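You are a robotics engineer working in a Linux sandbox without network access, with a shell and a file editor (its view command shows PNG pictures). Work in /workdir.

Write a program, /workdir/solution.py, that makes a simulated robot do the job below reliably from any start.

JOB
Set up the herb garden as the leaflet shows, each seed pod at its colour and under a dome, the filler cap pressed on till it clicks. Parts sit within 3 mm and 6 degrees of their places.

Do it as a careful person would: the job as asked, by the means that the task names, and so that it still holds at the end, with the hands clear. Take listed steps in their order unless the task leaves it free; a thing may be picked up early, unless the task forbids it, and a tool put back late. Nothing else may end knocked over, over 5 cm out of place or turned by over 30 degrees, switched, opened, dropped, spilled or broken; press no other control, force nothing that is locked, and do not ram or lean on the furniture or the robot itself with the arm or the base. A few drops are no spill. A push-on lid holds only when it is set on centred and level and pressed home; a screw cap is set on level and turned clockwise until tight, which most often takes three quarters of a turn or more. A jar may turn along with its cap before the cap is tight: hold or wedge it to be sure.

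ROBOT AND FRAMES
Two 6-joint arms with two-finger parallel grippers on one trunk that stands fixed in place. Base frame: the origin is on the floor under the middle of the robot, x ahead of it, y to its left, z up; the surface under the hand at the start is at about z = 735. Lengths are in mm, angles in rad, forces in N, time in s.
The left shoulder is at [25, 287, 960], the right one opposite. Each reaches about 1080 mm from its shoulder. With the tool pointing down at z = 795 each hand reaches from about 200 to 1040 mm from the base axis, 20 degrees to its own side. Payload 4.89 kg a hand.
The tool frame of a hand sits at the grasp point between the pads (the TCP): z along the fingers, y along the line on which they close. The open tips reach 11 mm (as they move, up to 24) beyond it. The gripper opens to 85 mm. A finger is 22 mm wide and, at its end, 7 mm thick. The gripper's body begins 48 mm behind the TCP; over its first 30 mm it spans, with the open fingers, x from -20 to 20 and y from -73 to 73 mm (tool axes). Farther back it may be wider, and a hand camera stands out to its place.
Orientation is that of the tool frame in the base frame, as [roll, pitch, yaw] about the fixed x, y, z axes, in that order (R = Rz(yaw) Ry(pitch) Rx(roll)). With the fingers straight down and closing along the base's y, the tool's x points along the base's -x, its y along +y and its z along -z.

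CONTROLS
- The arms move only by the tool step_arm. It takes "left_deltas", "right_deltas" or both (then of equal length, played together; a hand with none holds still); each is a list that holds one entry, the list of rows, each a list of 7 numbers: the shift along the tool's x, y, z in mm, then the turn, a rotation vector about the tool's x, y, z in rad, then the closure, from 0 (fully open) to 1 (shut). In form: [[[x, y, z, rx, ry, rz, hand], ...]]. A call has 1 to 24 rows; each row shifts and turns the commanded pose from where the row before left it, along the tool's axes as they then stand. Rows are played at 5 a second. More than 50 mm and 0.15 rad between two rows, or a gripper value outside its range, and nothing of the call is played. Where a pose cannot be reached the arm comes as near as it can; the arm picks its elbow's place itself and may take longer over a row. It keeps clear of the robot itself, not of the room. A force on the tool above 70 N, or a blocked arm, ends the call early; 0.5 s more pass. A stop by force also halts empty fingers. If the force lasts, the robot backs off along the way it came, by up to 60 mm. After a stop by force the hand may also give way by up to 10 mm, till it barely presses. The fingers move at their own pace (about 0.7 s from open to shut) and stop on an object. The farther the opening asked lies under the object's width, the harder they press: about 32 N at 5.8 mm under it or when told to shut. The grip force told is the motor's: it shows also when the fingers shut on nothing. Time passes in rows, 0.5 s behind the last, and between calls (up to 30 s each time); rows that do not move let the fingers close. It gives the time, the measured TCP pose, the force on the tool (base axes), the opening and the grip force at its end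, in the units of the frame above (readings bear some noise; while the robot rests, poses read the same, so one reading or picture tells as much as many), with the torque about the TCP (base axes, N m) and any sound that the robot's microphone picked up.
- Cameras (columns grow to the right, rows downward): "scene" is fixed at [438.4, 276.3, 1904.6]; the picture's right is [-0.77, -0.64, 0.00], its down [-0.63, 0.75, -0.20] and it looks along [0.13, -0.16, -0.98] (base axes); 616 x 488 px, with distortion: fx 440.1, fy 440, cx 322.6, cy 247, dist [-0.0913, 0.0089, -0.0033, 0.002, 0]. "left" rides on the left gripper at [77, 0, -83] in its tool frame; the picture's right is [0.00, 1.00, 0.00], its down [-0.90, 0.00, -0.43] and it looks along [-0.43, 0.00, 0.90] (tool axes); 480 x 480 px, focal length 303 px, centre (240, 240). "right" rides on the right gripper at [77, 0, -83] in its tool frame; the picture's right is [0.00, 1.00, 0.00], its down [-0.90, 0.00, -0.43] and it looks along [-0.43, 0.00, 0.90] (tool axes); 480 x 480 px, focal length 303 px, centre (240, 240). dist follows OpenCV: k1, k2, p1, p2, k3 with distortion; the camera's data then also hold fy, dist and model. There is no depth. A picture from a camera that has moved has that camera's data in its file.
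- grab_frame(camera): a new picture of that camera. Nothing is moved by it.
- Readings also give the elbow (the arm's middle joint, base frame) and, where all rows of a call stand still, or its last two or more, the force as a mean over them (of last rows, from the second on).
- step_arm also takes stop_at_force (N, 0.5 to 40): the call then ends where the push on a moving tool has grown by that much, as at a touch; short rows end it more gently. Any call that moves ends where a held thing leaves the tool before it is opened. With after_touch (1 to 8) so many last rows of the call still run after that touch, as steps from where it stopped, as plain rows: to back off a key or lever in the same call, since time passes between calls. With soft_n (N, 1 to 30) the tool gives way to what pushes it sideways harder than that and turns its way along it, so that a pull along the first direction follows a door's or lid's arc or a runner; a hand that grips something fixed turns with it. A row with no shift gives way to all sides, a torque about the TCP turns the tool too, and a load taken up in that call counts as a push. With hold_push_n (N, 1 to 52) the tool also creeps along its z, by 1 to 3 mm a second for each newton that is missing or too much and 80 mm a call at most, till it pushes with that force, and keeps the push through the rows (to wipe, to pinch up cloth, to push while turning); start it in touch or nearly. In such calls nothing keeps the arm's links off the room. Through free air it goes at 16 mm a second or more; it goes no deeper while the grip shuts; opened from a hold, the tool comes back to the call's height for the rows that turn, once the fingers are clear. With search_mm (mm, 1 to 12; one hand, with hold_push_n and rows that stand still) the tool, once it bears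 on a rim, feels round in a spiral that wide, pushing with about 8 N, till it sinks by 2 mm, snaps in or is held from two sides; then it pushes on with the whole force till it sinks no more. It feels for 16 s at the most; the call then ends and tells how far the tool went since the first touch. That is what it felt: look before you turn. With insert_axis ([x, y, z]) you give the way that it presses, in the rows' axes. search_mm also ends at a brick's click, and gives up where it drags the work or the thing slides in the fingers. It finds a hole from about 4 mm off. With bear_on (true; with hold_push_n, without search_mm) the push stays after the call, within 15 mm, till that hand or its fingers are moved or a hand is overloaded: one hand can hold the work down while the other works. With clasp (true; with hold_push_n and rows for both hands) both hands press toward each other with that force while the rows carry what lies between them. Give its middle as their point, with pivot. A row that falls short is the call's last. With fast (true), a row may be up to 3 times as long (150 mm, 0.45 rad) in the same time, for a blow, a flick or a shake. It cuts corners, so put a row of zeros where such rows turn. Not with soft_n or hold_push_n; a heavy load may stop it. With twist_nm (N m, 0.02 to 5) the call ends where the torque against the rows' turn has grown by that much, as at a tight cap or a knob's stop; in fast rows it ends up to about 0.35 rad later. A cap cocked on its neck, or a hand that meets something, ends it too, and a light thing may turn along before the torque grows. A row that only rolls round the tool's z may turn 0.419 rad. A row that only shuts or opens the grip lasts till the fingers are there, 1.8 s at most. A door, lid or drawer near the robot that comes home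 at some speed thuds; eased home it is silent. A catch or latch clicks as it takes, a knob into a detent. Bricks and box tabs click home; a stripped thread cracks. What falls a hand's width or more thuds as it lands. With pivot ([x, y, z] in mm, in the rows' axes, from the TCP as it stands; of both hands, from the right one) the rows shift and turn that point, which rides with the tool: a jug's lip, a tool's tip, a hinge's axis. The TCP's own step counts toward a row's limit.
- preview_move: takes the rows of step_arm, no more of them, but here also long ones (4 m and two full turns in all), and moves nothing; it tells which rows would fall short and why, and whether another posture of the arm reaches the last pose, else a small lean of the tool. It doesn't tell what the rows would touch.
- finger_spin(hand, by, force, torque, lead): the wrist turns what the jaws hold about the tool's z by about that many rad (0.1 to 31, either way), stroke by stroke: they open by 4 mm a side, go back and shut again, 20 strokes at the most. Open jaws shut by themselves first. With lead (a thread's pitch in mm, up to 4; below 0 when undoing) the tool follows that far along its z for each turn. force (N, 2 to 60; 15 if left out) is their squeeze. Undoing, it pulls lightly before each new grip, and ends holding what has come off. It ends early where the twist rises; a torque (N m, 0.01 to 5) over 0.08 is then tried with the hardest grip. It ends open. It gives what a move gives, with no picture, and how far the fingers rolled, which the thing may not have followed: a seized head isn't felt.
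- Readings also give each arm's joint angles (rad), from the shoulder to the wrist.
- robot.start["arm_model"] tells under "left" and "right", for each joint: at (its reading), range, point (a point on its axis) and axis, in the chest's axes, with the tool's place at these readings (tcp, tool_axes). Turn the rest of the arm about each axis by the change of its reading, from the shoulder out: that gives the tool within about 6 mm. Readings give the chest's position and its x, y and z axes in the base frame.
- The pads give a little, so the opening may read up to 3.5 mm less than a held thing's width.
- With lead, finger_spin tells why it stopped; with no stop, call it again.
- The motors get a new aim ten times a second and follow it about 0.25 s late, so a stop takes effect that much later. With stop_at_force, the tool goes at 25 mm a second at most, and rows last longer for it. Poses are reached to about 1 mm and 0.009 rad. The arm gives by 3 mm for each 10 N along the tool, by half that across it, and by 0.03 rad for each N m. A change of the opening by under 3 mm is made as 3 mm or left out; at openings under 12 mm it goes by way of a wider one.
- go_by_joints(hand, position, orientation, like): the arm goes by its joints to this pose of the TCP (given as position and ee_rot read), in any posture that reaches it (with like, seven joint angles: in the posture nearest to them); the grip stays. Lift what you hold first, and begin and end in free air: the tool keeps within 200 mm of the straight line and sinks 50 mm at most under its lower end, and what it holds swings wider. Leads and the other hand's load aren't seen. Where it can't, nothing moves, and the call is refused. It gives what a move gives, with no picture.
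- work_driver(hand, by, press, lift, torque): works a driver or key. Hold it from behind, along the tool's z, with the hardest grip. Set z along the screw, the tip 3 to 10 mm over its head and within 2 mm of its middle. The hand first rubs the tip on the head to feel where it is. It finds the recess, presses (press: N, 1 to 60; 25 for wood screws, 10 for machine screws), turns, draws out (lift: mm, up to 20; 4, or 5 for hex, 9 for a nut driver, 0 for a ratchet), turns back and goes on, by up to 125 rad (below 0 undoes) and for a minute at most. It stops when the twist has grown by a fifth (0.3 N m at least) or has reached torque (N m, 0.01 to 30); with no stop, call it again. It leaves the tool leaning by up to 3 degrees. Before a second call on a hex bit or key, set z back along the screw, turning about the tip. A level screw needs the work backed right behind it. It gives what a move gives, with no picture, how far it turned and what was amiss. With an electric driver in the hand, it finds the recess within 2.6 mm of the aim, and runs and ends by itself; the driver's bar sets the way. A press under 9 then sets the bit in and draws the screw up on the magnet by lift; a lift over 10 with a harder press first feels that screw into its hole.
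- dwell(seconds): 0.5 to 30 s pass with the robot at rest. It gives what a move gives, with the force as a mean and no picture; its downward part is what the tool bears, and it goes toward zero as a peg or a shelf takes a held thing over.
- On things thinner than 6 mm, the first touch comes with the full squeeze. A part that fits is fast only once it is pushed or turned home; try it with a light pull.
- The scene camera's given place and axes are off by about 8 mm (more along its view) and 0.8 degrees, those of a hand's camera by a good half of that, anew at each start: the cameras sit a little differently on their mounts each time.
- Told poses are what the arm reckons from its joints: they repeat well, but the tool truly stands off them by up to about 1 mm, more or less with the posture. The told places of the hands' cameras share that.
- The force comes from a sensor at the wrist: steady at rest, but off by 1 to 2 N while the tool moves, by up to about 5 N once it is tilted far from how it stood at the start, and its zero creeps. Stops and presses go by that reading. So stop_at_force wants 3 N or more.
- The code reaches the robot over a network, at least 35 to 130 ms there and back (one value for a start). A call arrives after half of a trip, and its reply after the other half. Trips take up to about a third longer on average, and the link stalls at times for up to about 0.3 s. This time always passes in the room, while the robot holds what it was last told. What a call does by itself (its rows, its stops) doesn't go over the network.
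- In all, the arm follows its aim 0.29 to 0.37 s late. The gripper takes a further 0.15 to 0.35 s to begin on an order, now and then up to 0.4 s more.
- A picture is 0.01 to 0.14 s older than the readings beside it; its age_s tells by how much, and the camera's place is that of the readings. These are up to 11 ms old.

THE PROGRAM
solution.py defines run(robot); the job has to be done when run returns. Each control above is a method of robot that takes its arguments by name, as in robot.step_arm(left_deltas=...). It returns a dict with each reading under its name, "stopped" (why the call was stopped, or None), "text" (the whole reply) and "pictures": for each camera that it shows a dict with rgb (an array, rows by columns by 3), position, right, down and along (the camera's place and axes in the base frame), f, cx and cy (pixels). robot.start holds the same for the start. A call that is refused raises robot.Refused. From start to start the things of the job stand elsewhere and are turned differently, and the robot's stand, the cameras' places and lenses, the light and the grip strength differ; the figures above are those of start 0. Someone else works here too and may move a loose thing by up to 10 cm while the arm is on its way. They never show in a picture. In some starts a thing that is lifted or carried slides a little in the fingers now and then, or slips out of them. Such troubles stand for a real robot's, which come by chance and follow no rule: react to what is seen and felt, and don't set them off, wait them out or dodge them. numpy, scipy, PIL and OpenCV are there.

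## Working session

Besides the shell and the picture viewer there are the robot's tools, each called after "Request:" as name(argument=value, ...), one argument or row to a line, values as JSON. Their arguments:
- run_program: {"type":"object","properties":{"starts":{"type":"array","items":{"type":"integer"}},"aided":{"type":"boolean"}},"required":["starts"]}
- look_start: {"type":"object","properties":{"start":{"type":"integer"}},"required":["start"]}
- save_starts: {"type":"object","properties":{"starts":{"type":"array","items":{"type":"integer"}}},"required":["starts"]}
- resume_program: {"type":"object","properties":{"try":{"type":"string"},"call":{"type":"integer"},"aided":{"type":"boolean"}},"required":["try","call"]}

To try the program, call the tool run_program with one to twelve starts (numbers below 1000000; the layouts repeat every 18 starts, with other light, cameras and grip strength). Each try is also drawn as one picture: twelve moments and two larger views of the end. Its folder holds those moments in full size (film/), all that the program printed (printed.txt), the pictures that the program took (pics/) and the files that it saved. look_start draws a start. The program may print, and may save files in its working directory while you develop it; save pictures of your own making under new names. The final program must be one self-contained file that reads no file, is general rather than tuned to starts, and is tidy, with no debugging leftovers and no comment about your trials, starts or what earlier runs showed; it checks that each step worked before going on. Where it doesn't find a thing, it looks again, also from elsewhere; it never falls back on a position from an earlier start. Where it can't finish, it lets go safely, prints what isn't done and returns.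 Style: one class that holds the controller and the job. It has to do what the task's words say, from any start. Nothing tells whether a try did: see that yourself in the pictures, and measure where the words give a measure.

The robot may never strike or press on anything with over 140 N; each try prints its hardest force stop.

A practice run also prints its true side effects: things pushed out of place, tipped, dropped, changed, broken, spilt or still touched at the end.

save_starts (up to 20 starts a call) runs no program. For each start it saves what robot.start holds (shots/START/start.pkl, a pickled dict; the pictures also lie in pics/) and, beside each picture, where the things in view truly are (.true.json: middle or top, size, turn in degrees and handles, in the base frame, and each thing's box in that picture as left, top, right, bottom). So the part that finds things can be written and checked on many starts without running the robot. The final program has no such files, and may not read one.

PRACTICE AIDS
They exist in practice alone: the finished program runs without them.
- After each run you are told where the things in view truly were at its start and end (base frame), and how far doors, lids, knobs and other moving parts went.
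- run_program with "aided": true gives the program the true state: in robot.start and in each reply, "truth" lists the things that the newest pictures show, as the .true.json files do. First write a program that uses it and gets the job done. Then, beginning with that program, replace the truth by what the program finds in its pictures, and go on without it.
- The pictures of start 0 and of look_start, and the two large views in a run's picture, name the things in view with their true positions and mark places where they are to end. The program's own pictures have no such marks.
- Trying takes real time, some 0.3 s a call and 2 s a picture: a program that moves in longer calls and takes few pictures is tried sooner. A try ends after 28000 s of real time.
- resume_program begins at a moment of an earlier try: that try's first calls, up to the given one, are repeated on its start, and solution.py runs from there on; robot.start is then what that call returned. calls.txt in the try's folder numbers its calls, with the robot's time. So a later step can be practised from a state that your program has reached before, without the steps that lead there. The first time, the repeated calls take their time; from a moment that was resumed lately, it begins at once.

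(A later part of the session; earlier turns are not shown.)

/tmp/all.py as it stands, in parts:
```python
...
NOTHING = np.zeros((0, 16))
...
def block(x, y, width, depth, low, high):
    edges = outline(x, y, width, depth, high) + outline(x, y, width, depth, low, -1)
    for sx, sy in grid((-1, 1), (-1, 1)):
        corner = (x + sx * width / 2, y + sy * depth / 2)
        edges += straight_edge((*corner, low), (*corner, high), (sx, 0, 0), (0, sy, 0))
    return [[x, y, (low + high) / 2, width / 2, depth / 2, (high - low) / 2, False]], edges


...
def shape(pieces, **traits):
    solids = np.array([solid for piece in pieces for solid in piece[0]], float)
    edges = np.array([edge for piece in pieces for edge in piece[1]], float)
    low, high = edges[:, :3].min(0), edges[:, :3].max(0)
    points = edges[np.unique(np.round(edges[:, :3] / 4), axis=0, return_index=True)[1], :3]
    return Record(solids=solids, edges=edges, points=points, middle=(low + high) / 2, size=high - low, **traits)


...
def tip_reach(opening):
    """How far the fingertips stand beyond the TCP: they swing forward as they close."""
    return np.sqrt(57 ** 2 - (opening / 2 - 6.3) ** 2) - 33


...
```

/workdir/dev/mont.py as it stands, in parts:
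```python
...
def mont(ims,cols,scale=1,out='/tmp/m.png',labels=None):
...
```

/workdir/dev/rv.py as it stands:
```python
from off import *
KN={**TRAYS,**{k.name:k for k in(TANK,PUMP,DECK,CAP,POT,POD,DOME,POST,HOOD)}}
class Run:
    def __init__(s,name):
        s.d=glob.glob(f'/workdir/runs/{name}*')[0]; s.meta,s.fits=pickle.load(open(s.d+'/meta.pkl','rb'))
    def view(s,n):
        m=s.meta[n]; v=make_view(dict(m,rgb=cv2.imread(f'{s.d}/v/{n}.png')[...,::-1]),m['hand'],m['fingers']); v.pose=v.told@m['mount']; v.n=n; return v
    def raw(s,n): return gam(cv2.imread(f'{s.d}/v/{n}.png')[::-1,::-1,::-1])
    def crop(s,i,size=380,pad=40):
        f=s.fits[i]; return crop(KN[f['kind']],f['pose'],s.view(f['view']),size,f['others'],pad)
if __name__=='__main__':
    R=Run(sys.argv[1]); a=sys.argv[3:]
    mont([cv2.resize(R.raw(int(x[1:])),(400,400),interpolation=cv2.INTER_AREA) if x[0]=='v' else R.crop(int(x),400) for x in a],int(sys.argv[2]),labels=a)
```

View /tmp/m.png

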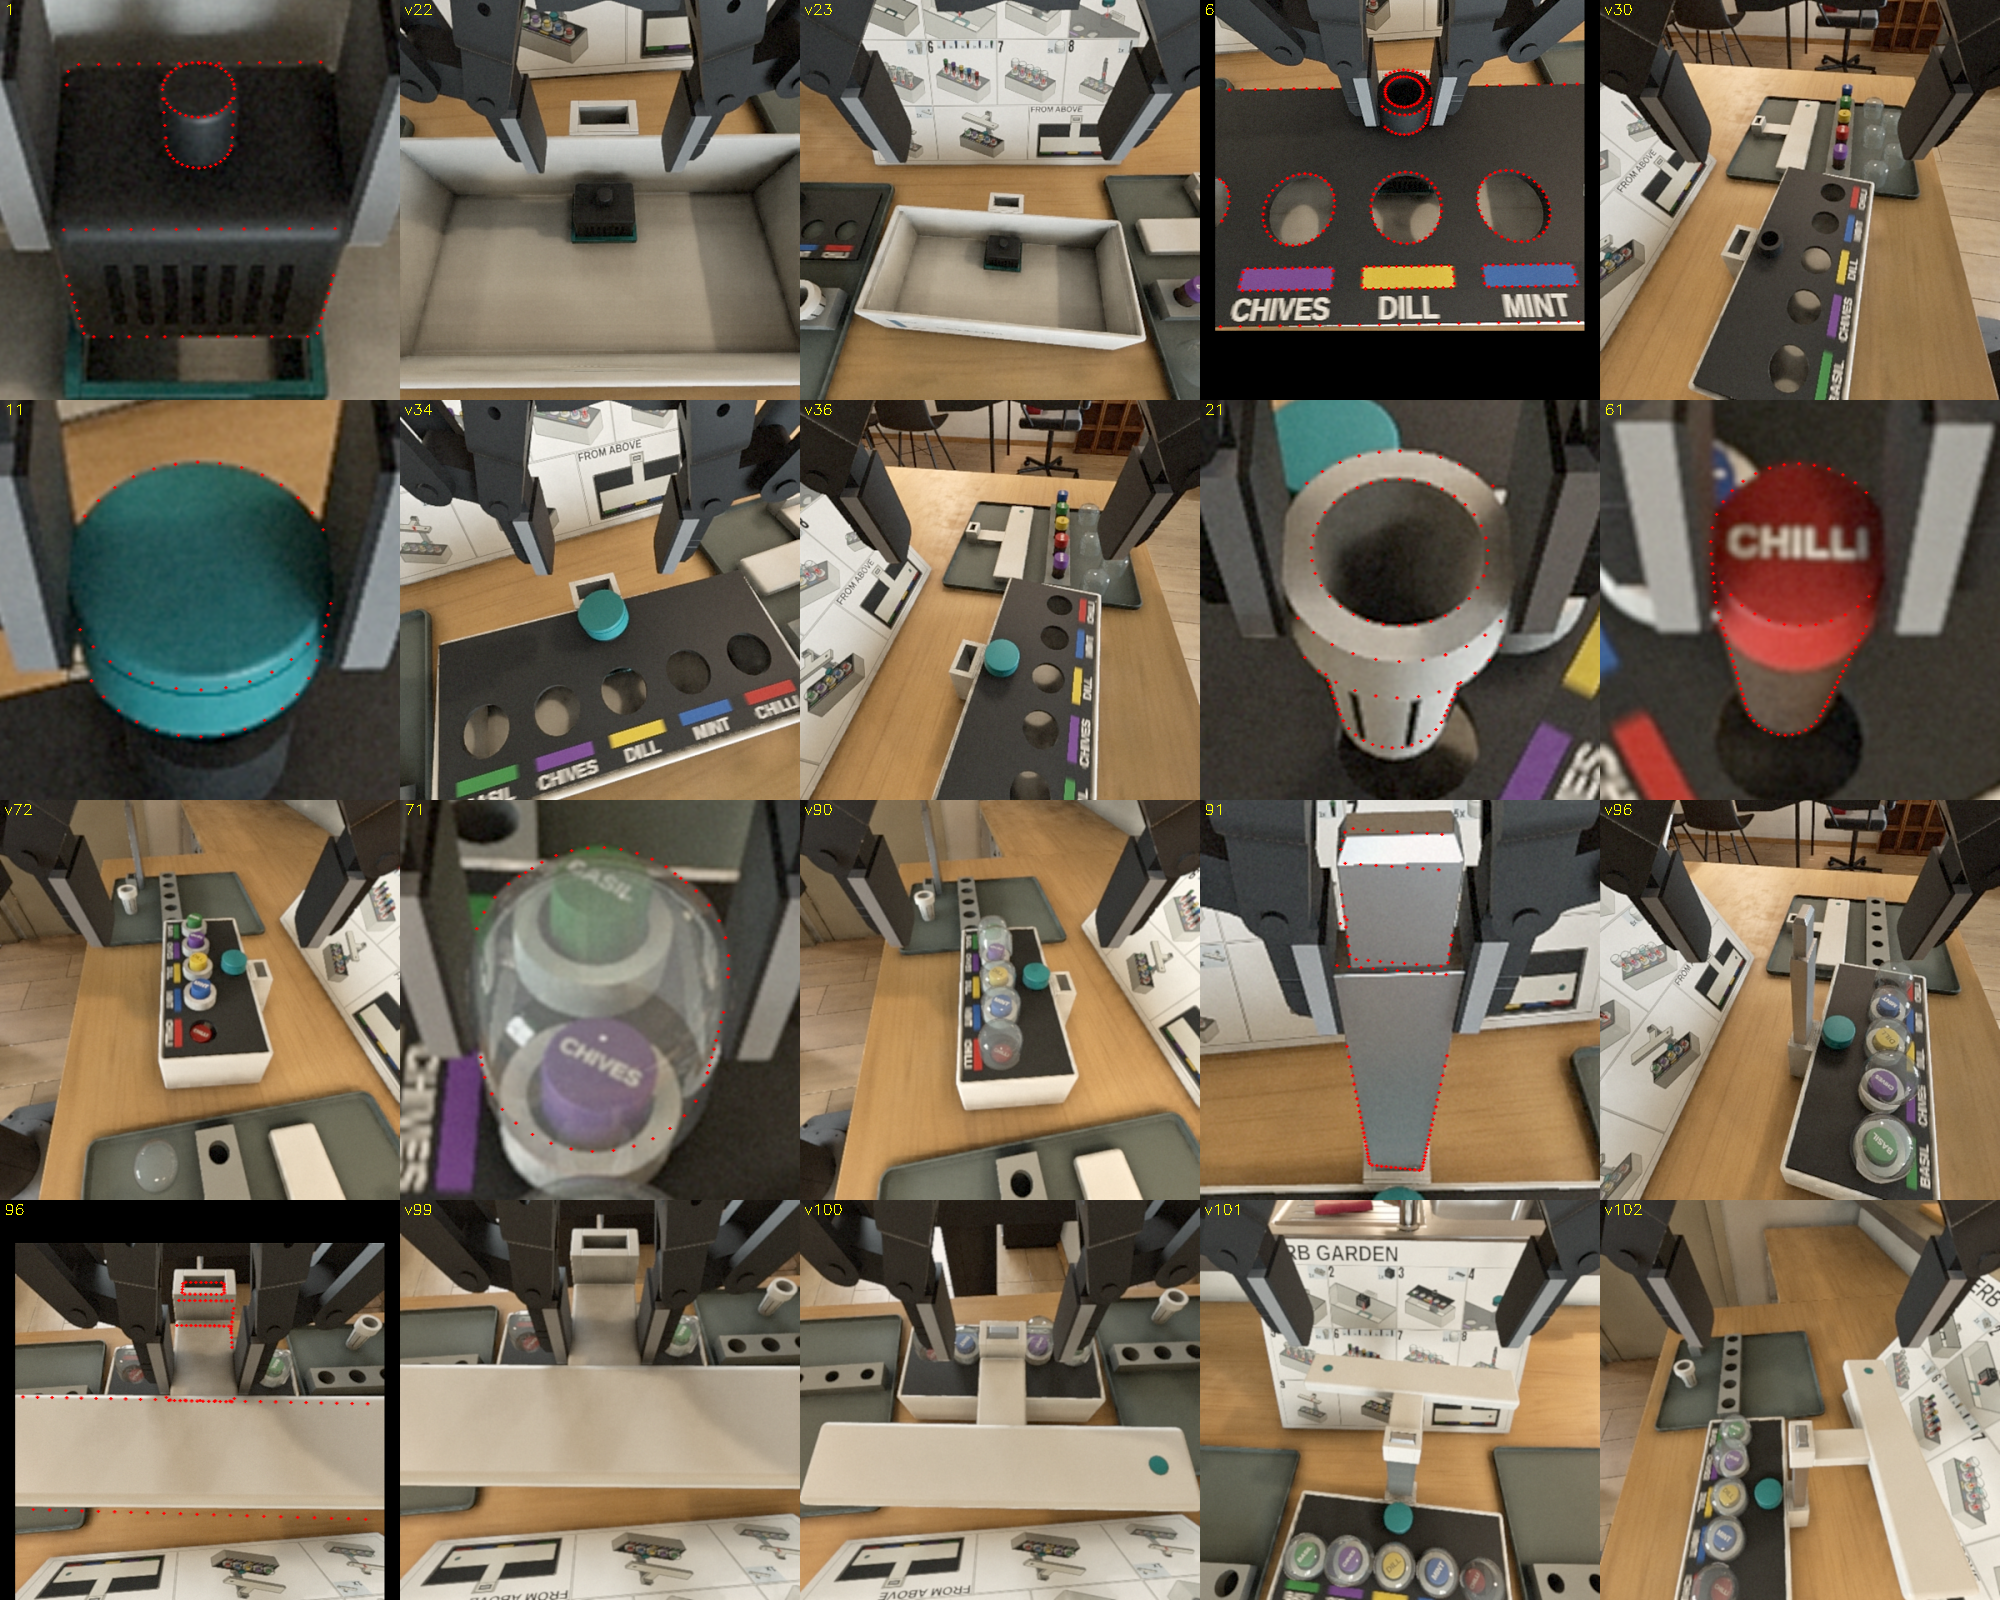

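```bash
cd /workdir/dev && cat > t9.py <<'EOF'
from rv import *
R=Run('008'); ims=[]
def fc(v,aim,w):
    k=shape([block(0,s*(w/2+3.5),22,7,tip_reach(w)-37.5,tip_reach(w)) for s in(-1,1)]); f=v.fingers; v.fingers=NOTHING
    return crop(k,aim,v,640,pad=30)[100:560]
for n,w in((3,85),(10,85),(57,22.9)): ims.append(fc(R.view(n),R.meta[n]['aim'],w))
for i in (12,77,97):
    f=R.fits[i]; ims.append(crop(KN[f['kind']],f['before'],R.view(f['view']),640,f['others'],30))
mont(ims,3)
EOF
python t9.py
```

```text
(no output)
```

View /tmp/m.png

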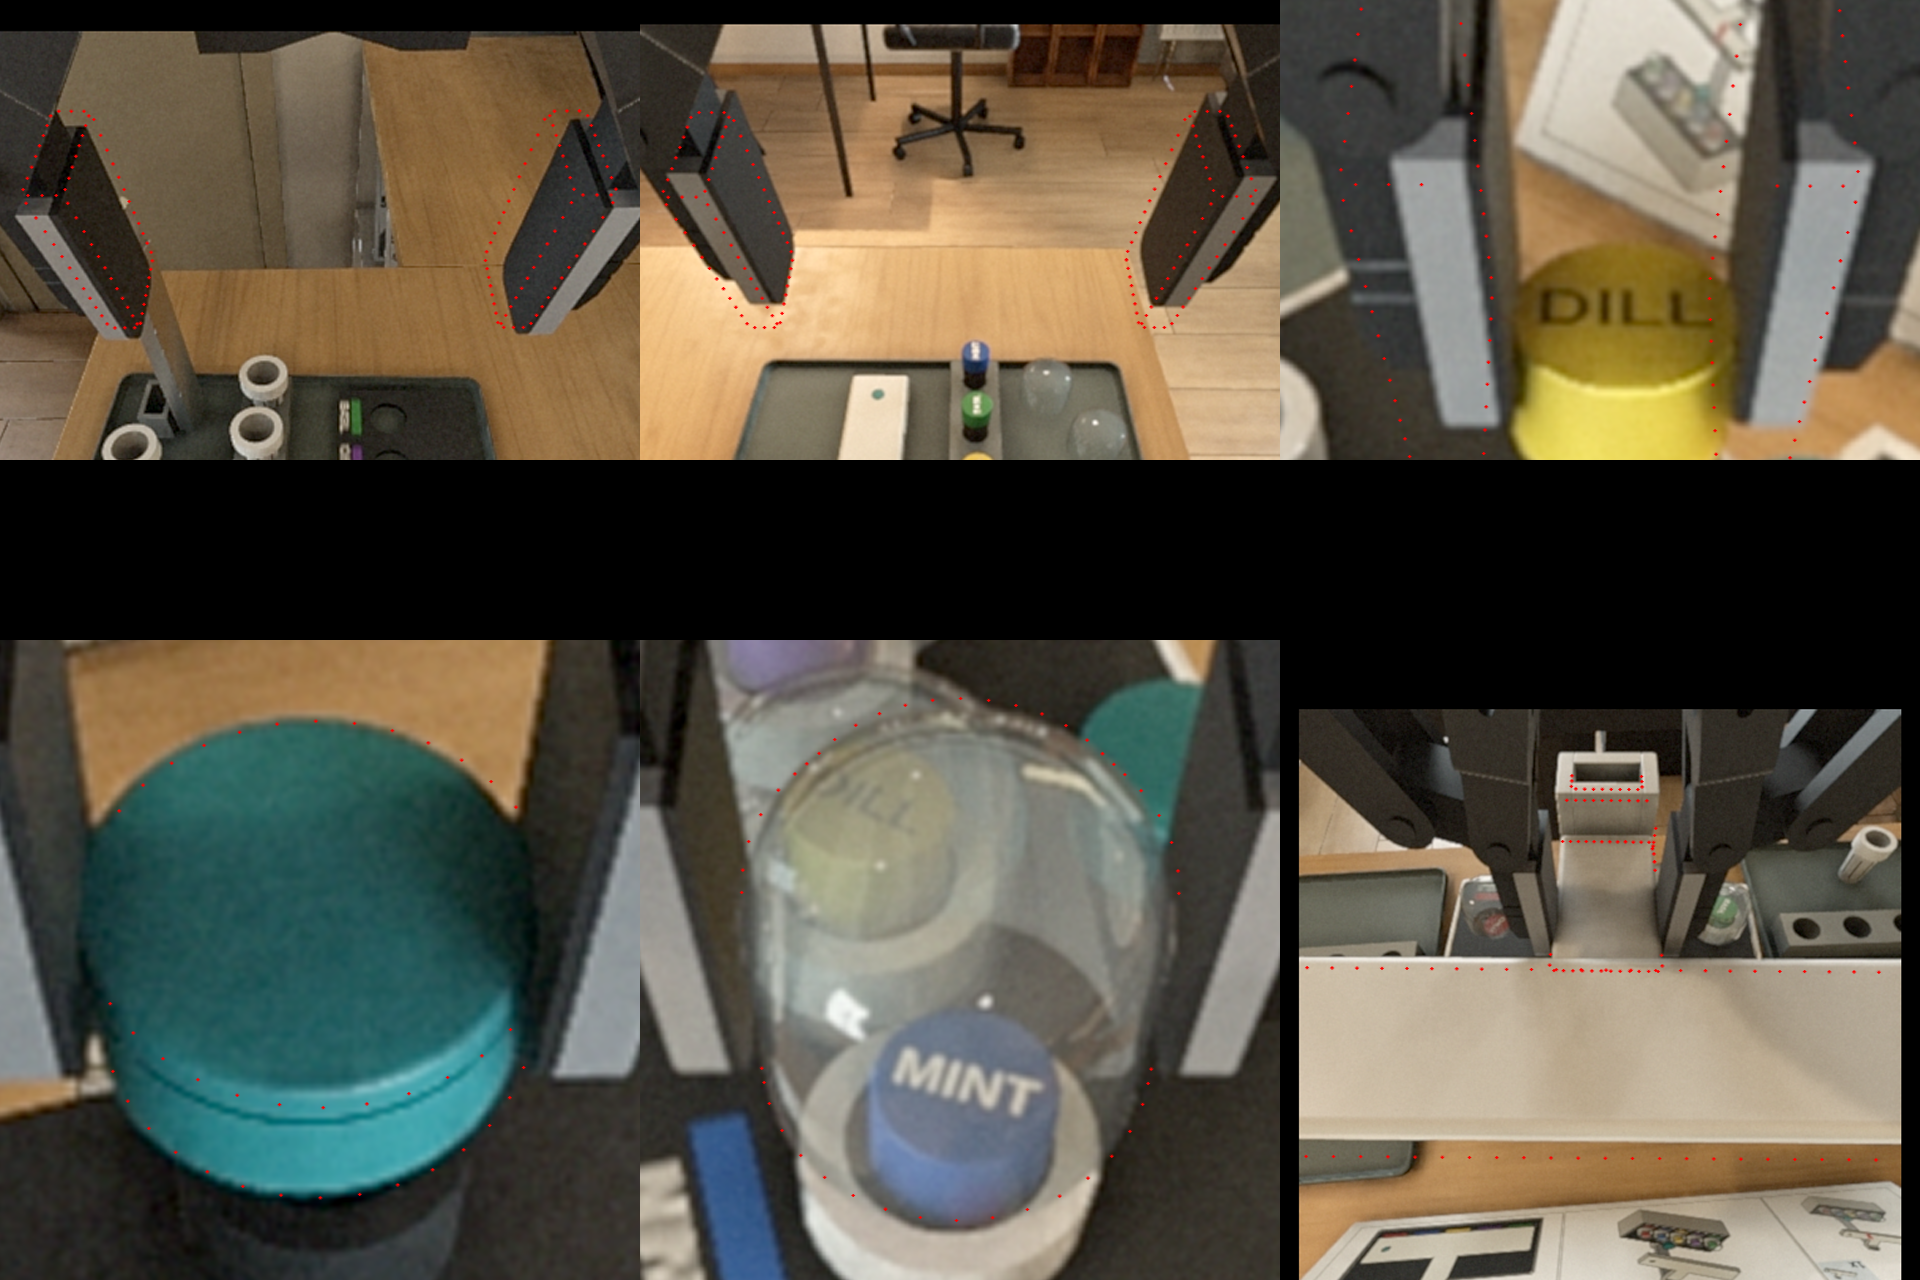

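```bash
cd /workdir/dev; ls; wc -l src/*; cat src/00_head.py src/10_geometry.py src/20_robot.py
```

```text
ba.py
base.py
base2.py
build.py
cal004.pkl
debug.py
dims.py
dims2.py
dims3.py
geo.py
mont.py
o1.py
o2.py
off.py
rv.py
src
t1.py
t2.py
t3.py
t3b.py
t4.py
t5.py
t6.py
t7.py
t8.py
t9.py
   33 src/00_head.py
  179 src/10_geometry.py
  110 src/20_robot.py
   99 src/25_kit.py
  264 src/30_vision.py
   68 src/35_calib.py
   79 src/40_move.py
  135 src/50_see.py
  125 src/60_plan.py
   99 src/70_handle.py
 1191 total
"""Sets up the herb garden: pump, deck, filler cap, net pots, seed pods, domes, lamp post, lamp hood.

The hand cameras calibrate themselves on a survey of the table. Each part is found by fitting the edges
of its model to the pictures, taken by the grasp that leaves the most room at both ends of its way,
measured again in the fingers, lowered by touch and checked in its place.
"""
from functools import lru_cache
from itertools import combinations

import cv2
import numpy as np
from numpy.linalg import inv, norm
from scipy.optimize import least_squares, linear_sum_assignment
from scipy.spatial import ConvexHull
from scipy.spatial.transform import Rotation

UP = np.array([0.0, 0.0, 1.0])
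CIRCLE = np.array([(np.cos(a), np.sin(a)) for a in np.radians(np.arange(0, 360, 10))])
HANDS = {'left': 1, 'right': -1}
NOTHING = np.zeros((0, 16))


class Record:
    """A bundle of named values."""

    def __init__(self, **values):
        self.__dict__.update(values)


class Mishap(Exception):
    """A step did not work; the message says how."""


# ---------------------------------------------------------------- poses (4 x 4 matrices, mm)

def unit(v):
    return v / (np.linalg.norm(v, axis=-1, keepdims=True) + 1e-12)


def frame(position=(0, 0, 0), axes=None):
    pose = np.eye(4)
    pose[:3, 3] = position
    if axes is not None:
        pose[:3, :3] = axes
    return pose


def turn(axis, degrees):
    return frame(axes=Rotation.from_euler(axis, degrees, degrees=True).as_matrix())


def raised(pose, height):
    return frame((0, 0, height)) @ pose


def apply(pose, points):
    return np.asarray(points, float) @ pose[:3, :3].T + pose[:3, 3]


def nudged(pose, twist, pivot):
    """The pose shifted by twist[:3] and turned by the rotation vector twist[3:] about a point."""
    axes = Rotation.from_rotvec(twist[3:]).as_matrix()
    return frame(pivot + twist[:3] - axes @ pivot, axes) @ pose


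def angle_between(a, b):
    return np.degrees(np.arccos(np.clip(unit(a) @ unit(b), -1, 1)))


def tilt_of(pose):
    return angle_between(pose[:3, 2], UP)


def yaw_of(pose):
    return np.degrees(np.arctan2(pose[1, 0], pose[0, 0]))


def spacing(one, two):
    return norm(one[:3, 3] - two[:3, 3])


def tool_down(position, yaw=0, lean=0):
    """Tool pose with the fingers down and the camera facing yaw; lean swings the fingers that way."""
    return frame(position) @ turn('z', yaw) @ turn('y', 180 - lean)


def grid(*axes):
    return np.stack(np.meshgrid(*axes, indexing='ij'), -1).reshape(-1, len(axes)).astype(float)


# ---------------------------------------------------------------- shapes
# A piece is (solids, edges). A solid is a box or an upright cylinder: middle, half sizes, is round.
# An edge sample is a point, the normals of the two faces that meet there, and how squarely both faces
# must be seen for it to show where it is not part of the outline.
MARK, SHARP, SMOOTH = 0.0, 0.15, 1.0


def straight_edge(a, b, normal_1, normal_2, sort=SHARP):
    a, b = np.array(a, float), np.array(b, float)
    length = np.linalg.norm(b - a)
    count = int(min(length / 2.9, 8 + length / 9.7)) + 1
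    return [[*(a + (b - a) * (i + 0.5) / count), *normal_1, *normal_2, sort] for i in range(count)]


def outline(x, y, width, depth, z, facing=1, outward=1, sort=SHARP):
    """Edges round a level rectangle."""
    edges = []
    for nx, ny in ((1, 0), (0, 1), (-1, 0), (0, -1)):
        ends = [(x + (nx - s * ny) * width / 2, y + (ny + s * nx) * depth / 2, z) for s in (-1, 1)]
        edges += straight_edge(*ends, (0, 0, facing), (nx * outward, ny * outward, 0), sort)
    return edges


def block(x, y, width, depth, low, high):
    edges = outline(x, y, width, depth, high) + outline(x, y, width, depth, low, -1)
    for sx, sy in grid((-1, 1), (-1, 1)):
        corner = (x + sx * width / 2, y + sy * depth / 2)
        edges += straight_edge((*corner, low), (*corner, high), (sx, 0, 0), (0, sy, 0))
    return [[x, y, (low + high) / 2, width / 2, depth / 2, (high - low) / 2, False]], edges


def walls(x, y, width, depth, low, high, thickness):
    """A rectangular tube of these outer sizes."""
    solids = []
    for side in (-0.5, 0.5):
        solids += block(x + side * (width - thickness), y, thickness, depth, low, high)[0]
        solids += block(x, y + side * (depth - thickness), width, thickness, low, high)[0]
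    mouth = outline(x, y, width - 2 * thickness, depth - 2 * thickness, high, outward=-1, sort=MARK)
    return solids, block(x, y, width, depth, low, high)[1] + mouth


def hole(x, y, radius, z):
    return [], [[x + radius * c, y + radius * s, z, 0, 0, 1, -c, -s, 0, MARK] for c, s in CIRCLE]


def lathe(x, y, profile):
    """A solid of revolution from (radius, height) pairs, listed from the foot up."""
    profile = np.array(profile, float)
    steps = np.diff(profile, axis=0)
    normals = np.vstack([(0, -1), unit(np.c_[steps[:, 1], -steps[:, 0]]), (0, 1)])
    solids, edges = [], []
    for (radius, z), below, above in zip(profile, normals, normals[1:]):
        edges += [[*((x, y) + radius * out), z, *(below[0] * out), below[1], *(above[0] * out), above[1],
                   SHARP if below @ above < 0.5 else SMOOTH] for out in CIRCLE]
    for (r0, z0), (r1, z1), (across, up) in zip(profile, profile[1:], normals[1:]):
        if z1 > z0:
            solids.append([x, y, (z0 + z1) / 2, min(r0, r1), min(r0, r1), (z1 - z0) / 2, True])
            for one, two in zip(CIRCLE, np.roll(CIRCLE, 1, axis=0)):
                out = unit(one + two)
                edges += straight_edge((*((x, y) + r0 * out), z0), (*((x, y) + r1 * out), z1),
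                                       (*(across * one), up), (*(across * two), up), SMOOTH)
    return solids, edges


def shape(pieces, **traits):
    solids = np.array([solid for piece in pieces for solid in piece[0]], float)
    edges = np.array([edge for piece in pieces for edge in piece[1]], float)
    low, high = edges[:, :3].min(0), edges[:, :3].max(0)
    points = edges[np.unique(np.round(edges[:, :3] / 4), axis=0, return_index=True)[1], :3]
    return Record(solids=solids, edges=edges, points=points, middle=(low + high) / 2, size=high - low, **traits)


def placed(solids, pose):
    """Solids in the base frame: each row gains the nine entries of its axes."""
    return np.c_[apply(pose, solids[:, :3]), solids[:, 3:], np.tile(pose[:3, :3].ravel(), (len(solids), 1))]


def in_solid_axes(solids, points):
    return (points[None] - solids[:, None, :3]) @ solids[:, 7:].reshape(-1, 3, 3)


def gaps(solids, points):
    """Signed distance of each of the placed solids (rows) from each of the points (columns)."""
    local = np.abs(in_solid_axes(solids, points))
    is_round = solids[:, 6] > 0
    local[is_round, :, 0] = np.hypot(local[is_round, :, 0], local[is_round, :, 1])
    local[is_round, :, 1] = 0
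    x, y, z = np.moveaxis(local - solids[:, None, 3:6], -1, 0)
    outside = np.sqrt(np.maximum(x, 0) ** 2 + np.maximum(y, 0) ** 2 + np.maximum(z, 0) ** 2)
    return outside + np.minimum(np.maximum(np.maximum(x, y), z), 0)


def nearby(solids, points, margin):
    """Those of the placed solids that may come within the margin of the points."""
    extent = (np.abs(solids[:, 7:].reshape(-1, 3, 3)) @ solids[:, 3:6, None])[..., 0] + margin
    low, high = points.min(0, initial=np.inf), points.max(0, initial=-np.inf)
    return solids[((solids[:, :3] + extent > low) & (solids[:, :3] - extent < high)).all(1)]


def distances(solids, points, limit):
    """Signed distance of each point from the nearest of the placed solids, up to a limit."""
    return gaps(nearby(solids, points, limit), points).min(0, initial=limit)


def hidden(solids, points, eye):
    """Which of the points have one of the placed solids between them and the eye."""
    if not len(solids) or not len(points):
        return np.zeros(len(points), bool)
    start = in_solid_axes(solids, points)
    way = in_solid_axes(solids, eye[None]) - start + 1e-9
    half = solids[:, None, 3:6] - 0.3
    crossings = np.stack([(-half - start) / way, (half - start) / way])
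    enter, leave = crossings.min(0).max(-1), crossings.max(0).min(-1)
    a = (way[..., :2] ** 2).sum(-1)
    b = (way[..., :2] * start[..., :2]).sum(-1)
    root = np.sqrt(np.maximum(b * b - a * ((start[..., :2] ** 2).sum(-1) - half[..., 0] ** 2), 0))
    is_round = solids[:, 6:7] > 0
    enter = np.where(is_round, np.maximum(enter, (-b - root) / a), enter)
    leave = np.where(is_round, np.minimum(leave, (-b + root) / a), leave)
    return (np.maximum(enter, 0) < np.minimum(leave, 1)).any(0)


# ---------------------------------------------------------------- the robot
WIDE_OPEN = 85
STILL = [0.0] * 6
ALL_SIDES = ((0, 15), (90, 10), (0, -12), (0, -33), (-90, 10))
TABLE_TOP = shape([block(0, 0, 4000, 4000, -100, 0)]).solids
BEAM = placed(shape([block(0, 0, 350, 960, 600, 800)]).solids, frame())


def tip_reach(opening):
    """How far the fingertips stand beyond the TCP: they swing forward as they close."""
    return np.sqrt(57 ** 2 - (opening / 2 - 6.3) ** 2) - 33


@lru_cache(None)
def hand_shape(opening):
    """The gripper in the tool frame. Its body and camera are drawn a little too large."""
    tip = tip_reach(opening)
    fingers = [block(0, side * (opening + inner + outer) / 2, width, outer - inner, tip - back, tip - front)
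               for width, inner, outer, back, front in ((22, 0, 8, 5, 0), (22, 0, 11, 10, 5), (22, 0, 13, 40, 10),
                                                        (30, 0, 24, 46, 40), (38, -4, 33, 70, 46)) for side in (-1, 1)]
    fingers.append(block(0, 0, 40, 128 + opening / 5, -100, -48))
    body = [block(0, 0, 80, 80, -190, -90), block(70, 0, 72, 38, -130, -75), block(-43, 0, 32, 42, -130, -77)]
    return shape(fingers + body, fingers=shape(fingers).solids + (0, 0, 0, 1.5, 1.5, 1.5, 0))


def arm(hand, tool):
    """The arm's posture at a tool pose: the wrist's links, its roll, and how far it is from the shoulder."""
    side, wrist = HANDS[hand], apply(tool, (0, 0, -242))
    offset = wrist - (60, 420 * side, 960)
    heading = np.arctan2(offset[1], offset[0]) + side * np.arcsin(134 / max(norm(offset[:2]), 134))
    out = np.array([np.cos(heading), np.sin(heading), 0])
    link = unit(np.cross(tool[:3, 2], np.cross(UP, out)))
    offset -= 100 * link
    return Record(link=link, roll=np.arctan2(link @ tool[:3, 1], -link @ tool[:3, 0]),
                  stretch=np.hypot(offset @ out, offset[2]) * (offset @ out > 40),
                  joints=np.array([wrist - back * link + aside * side * np.cross(UP, out)
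                                   for back, aside in ((0, 0), (50, 0), (100, 0), (100, 65), (100, 130))]))


def leaning(tool):
    lean = angle_between(tool[:3, 2], -UP)
    return (lean / 14) ** 2 if lean < 58 else np.inf


def strain(hand, tool):
    """How awkward a tool pose is for the arm; infinite where it is out of reach."""
    posture = arm(hand, tool)
    if not 205 < posture.stretch < 808 or abs(posture.roll) > 2.93:
        return np.inf
    return leaning(tool) + (posture.roll / 2) ** 2 + ((posture.stretch - 505) / 270) ** 12


def sweep(hand, start, end, count):
    """Poses from start to end; the wrist rolls the way round that keeps it within its range."""
    rolls = np.linspace(arm(hand, start).roll, arm(hand, end).roll, count + 1)
    poses = np.linspace(start, end, count + 1)
    for pose, roll in zip(poses, rolls):
        z = pose[:3, 2] = unit(pose[:3, 2])
        link = arm(hand, pose).link
        x = pose[:3, 0] = -link * np.cos(roll) - np.cross(z, link) * np.sin(roll)
        pose[:3, 1] = np.cross(z, x)
    return poses


def rows_between(hand, start, end, stride):
    """The shifts and turns that lead from start to end in rows of at most stride mm."""
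    count = 1
    while True:
        poses = sweep(hand, start, end, count)
        steps = inv(poses[:-1]) @ poses[1:]
        rows = np.c_[steps[:, :3, 3], Rotation.from_matrix(steps[:, :3, :3]).as_rotvec()]
        excess = max(norm(rows[:, :3], axis=1).max() / stride, norm(rows[:, 3:], axis=1).max() / 0.145)
        if excess <= 1:
            return rows.tolist()
        count = int(count * excess) + 1


def viewpoint(hand, target, distance, yaw, lean, lowest):
    """A tool pose within reach, no lower than lowest, from which the camera has the target clear of the fingers."""
    tool = tool_down((0, 0, 0), yaw, lean)
    sight, camera = apply(tool, (-0.24, 0, 0.97)), apply(tool, (77, 0, -83))
    distance = max(distance, (target[2] - camera[2] - lowest) / sight[2])
    tool[:3, 3] = target - distance * sight - camera
    outward = unit(np.array([max(target[0] - 60, 200), target[1] - 420 * HANDS[hand]]))
    for _ in range(40):
        stretch = arm(hand, tool).stretch
        tool[:2, 3] += 10 * outward * (int(stretch < 235) - int(stretch > 795))
    return tool


def crowding(hand, tool, opening, room):
    """How closely the hand comes to the solids and the edge points of a room; infinite where it would touch."""
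    body = hand_shape(opening)
    points = apply(tool, body.points)
    close = room.points[((room.points > points.min(0) - 12) & (room.points < points.max(0) + 12)).all(1)]
    points = points[points[:, 2] < close[:, 2].max(initial=points[:, 2].min()) + 12]
    clearances = np.r_[gaps(nearby(room.solids, points, 12), points).min(1),
                       distances(placed(body.solids, tool), close, 12).min(initial=12),
                       distances(room.solids, arm(hand, tool).joints, 82).min() - 70,
                       distances(room.furniture, apply(tool, body.points[::9]), 32).min() - 20]
    return np.inf if clearances.min() < 0.8 else np.maximum(30 / clearances ** 2 - 0.2, 0).sum()


ROOMY, EXTRA_MOVE = 36, 15


def cost_of(move):
    return move.cost
```

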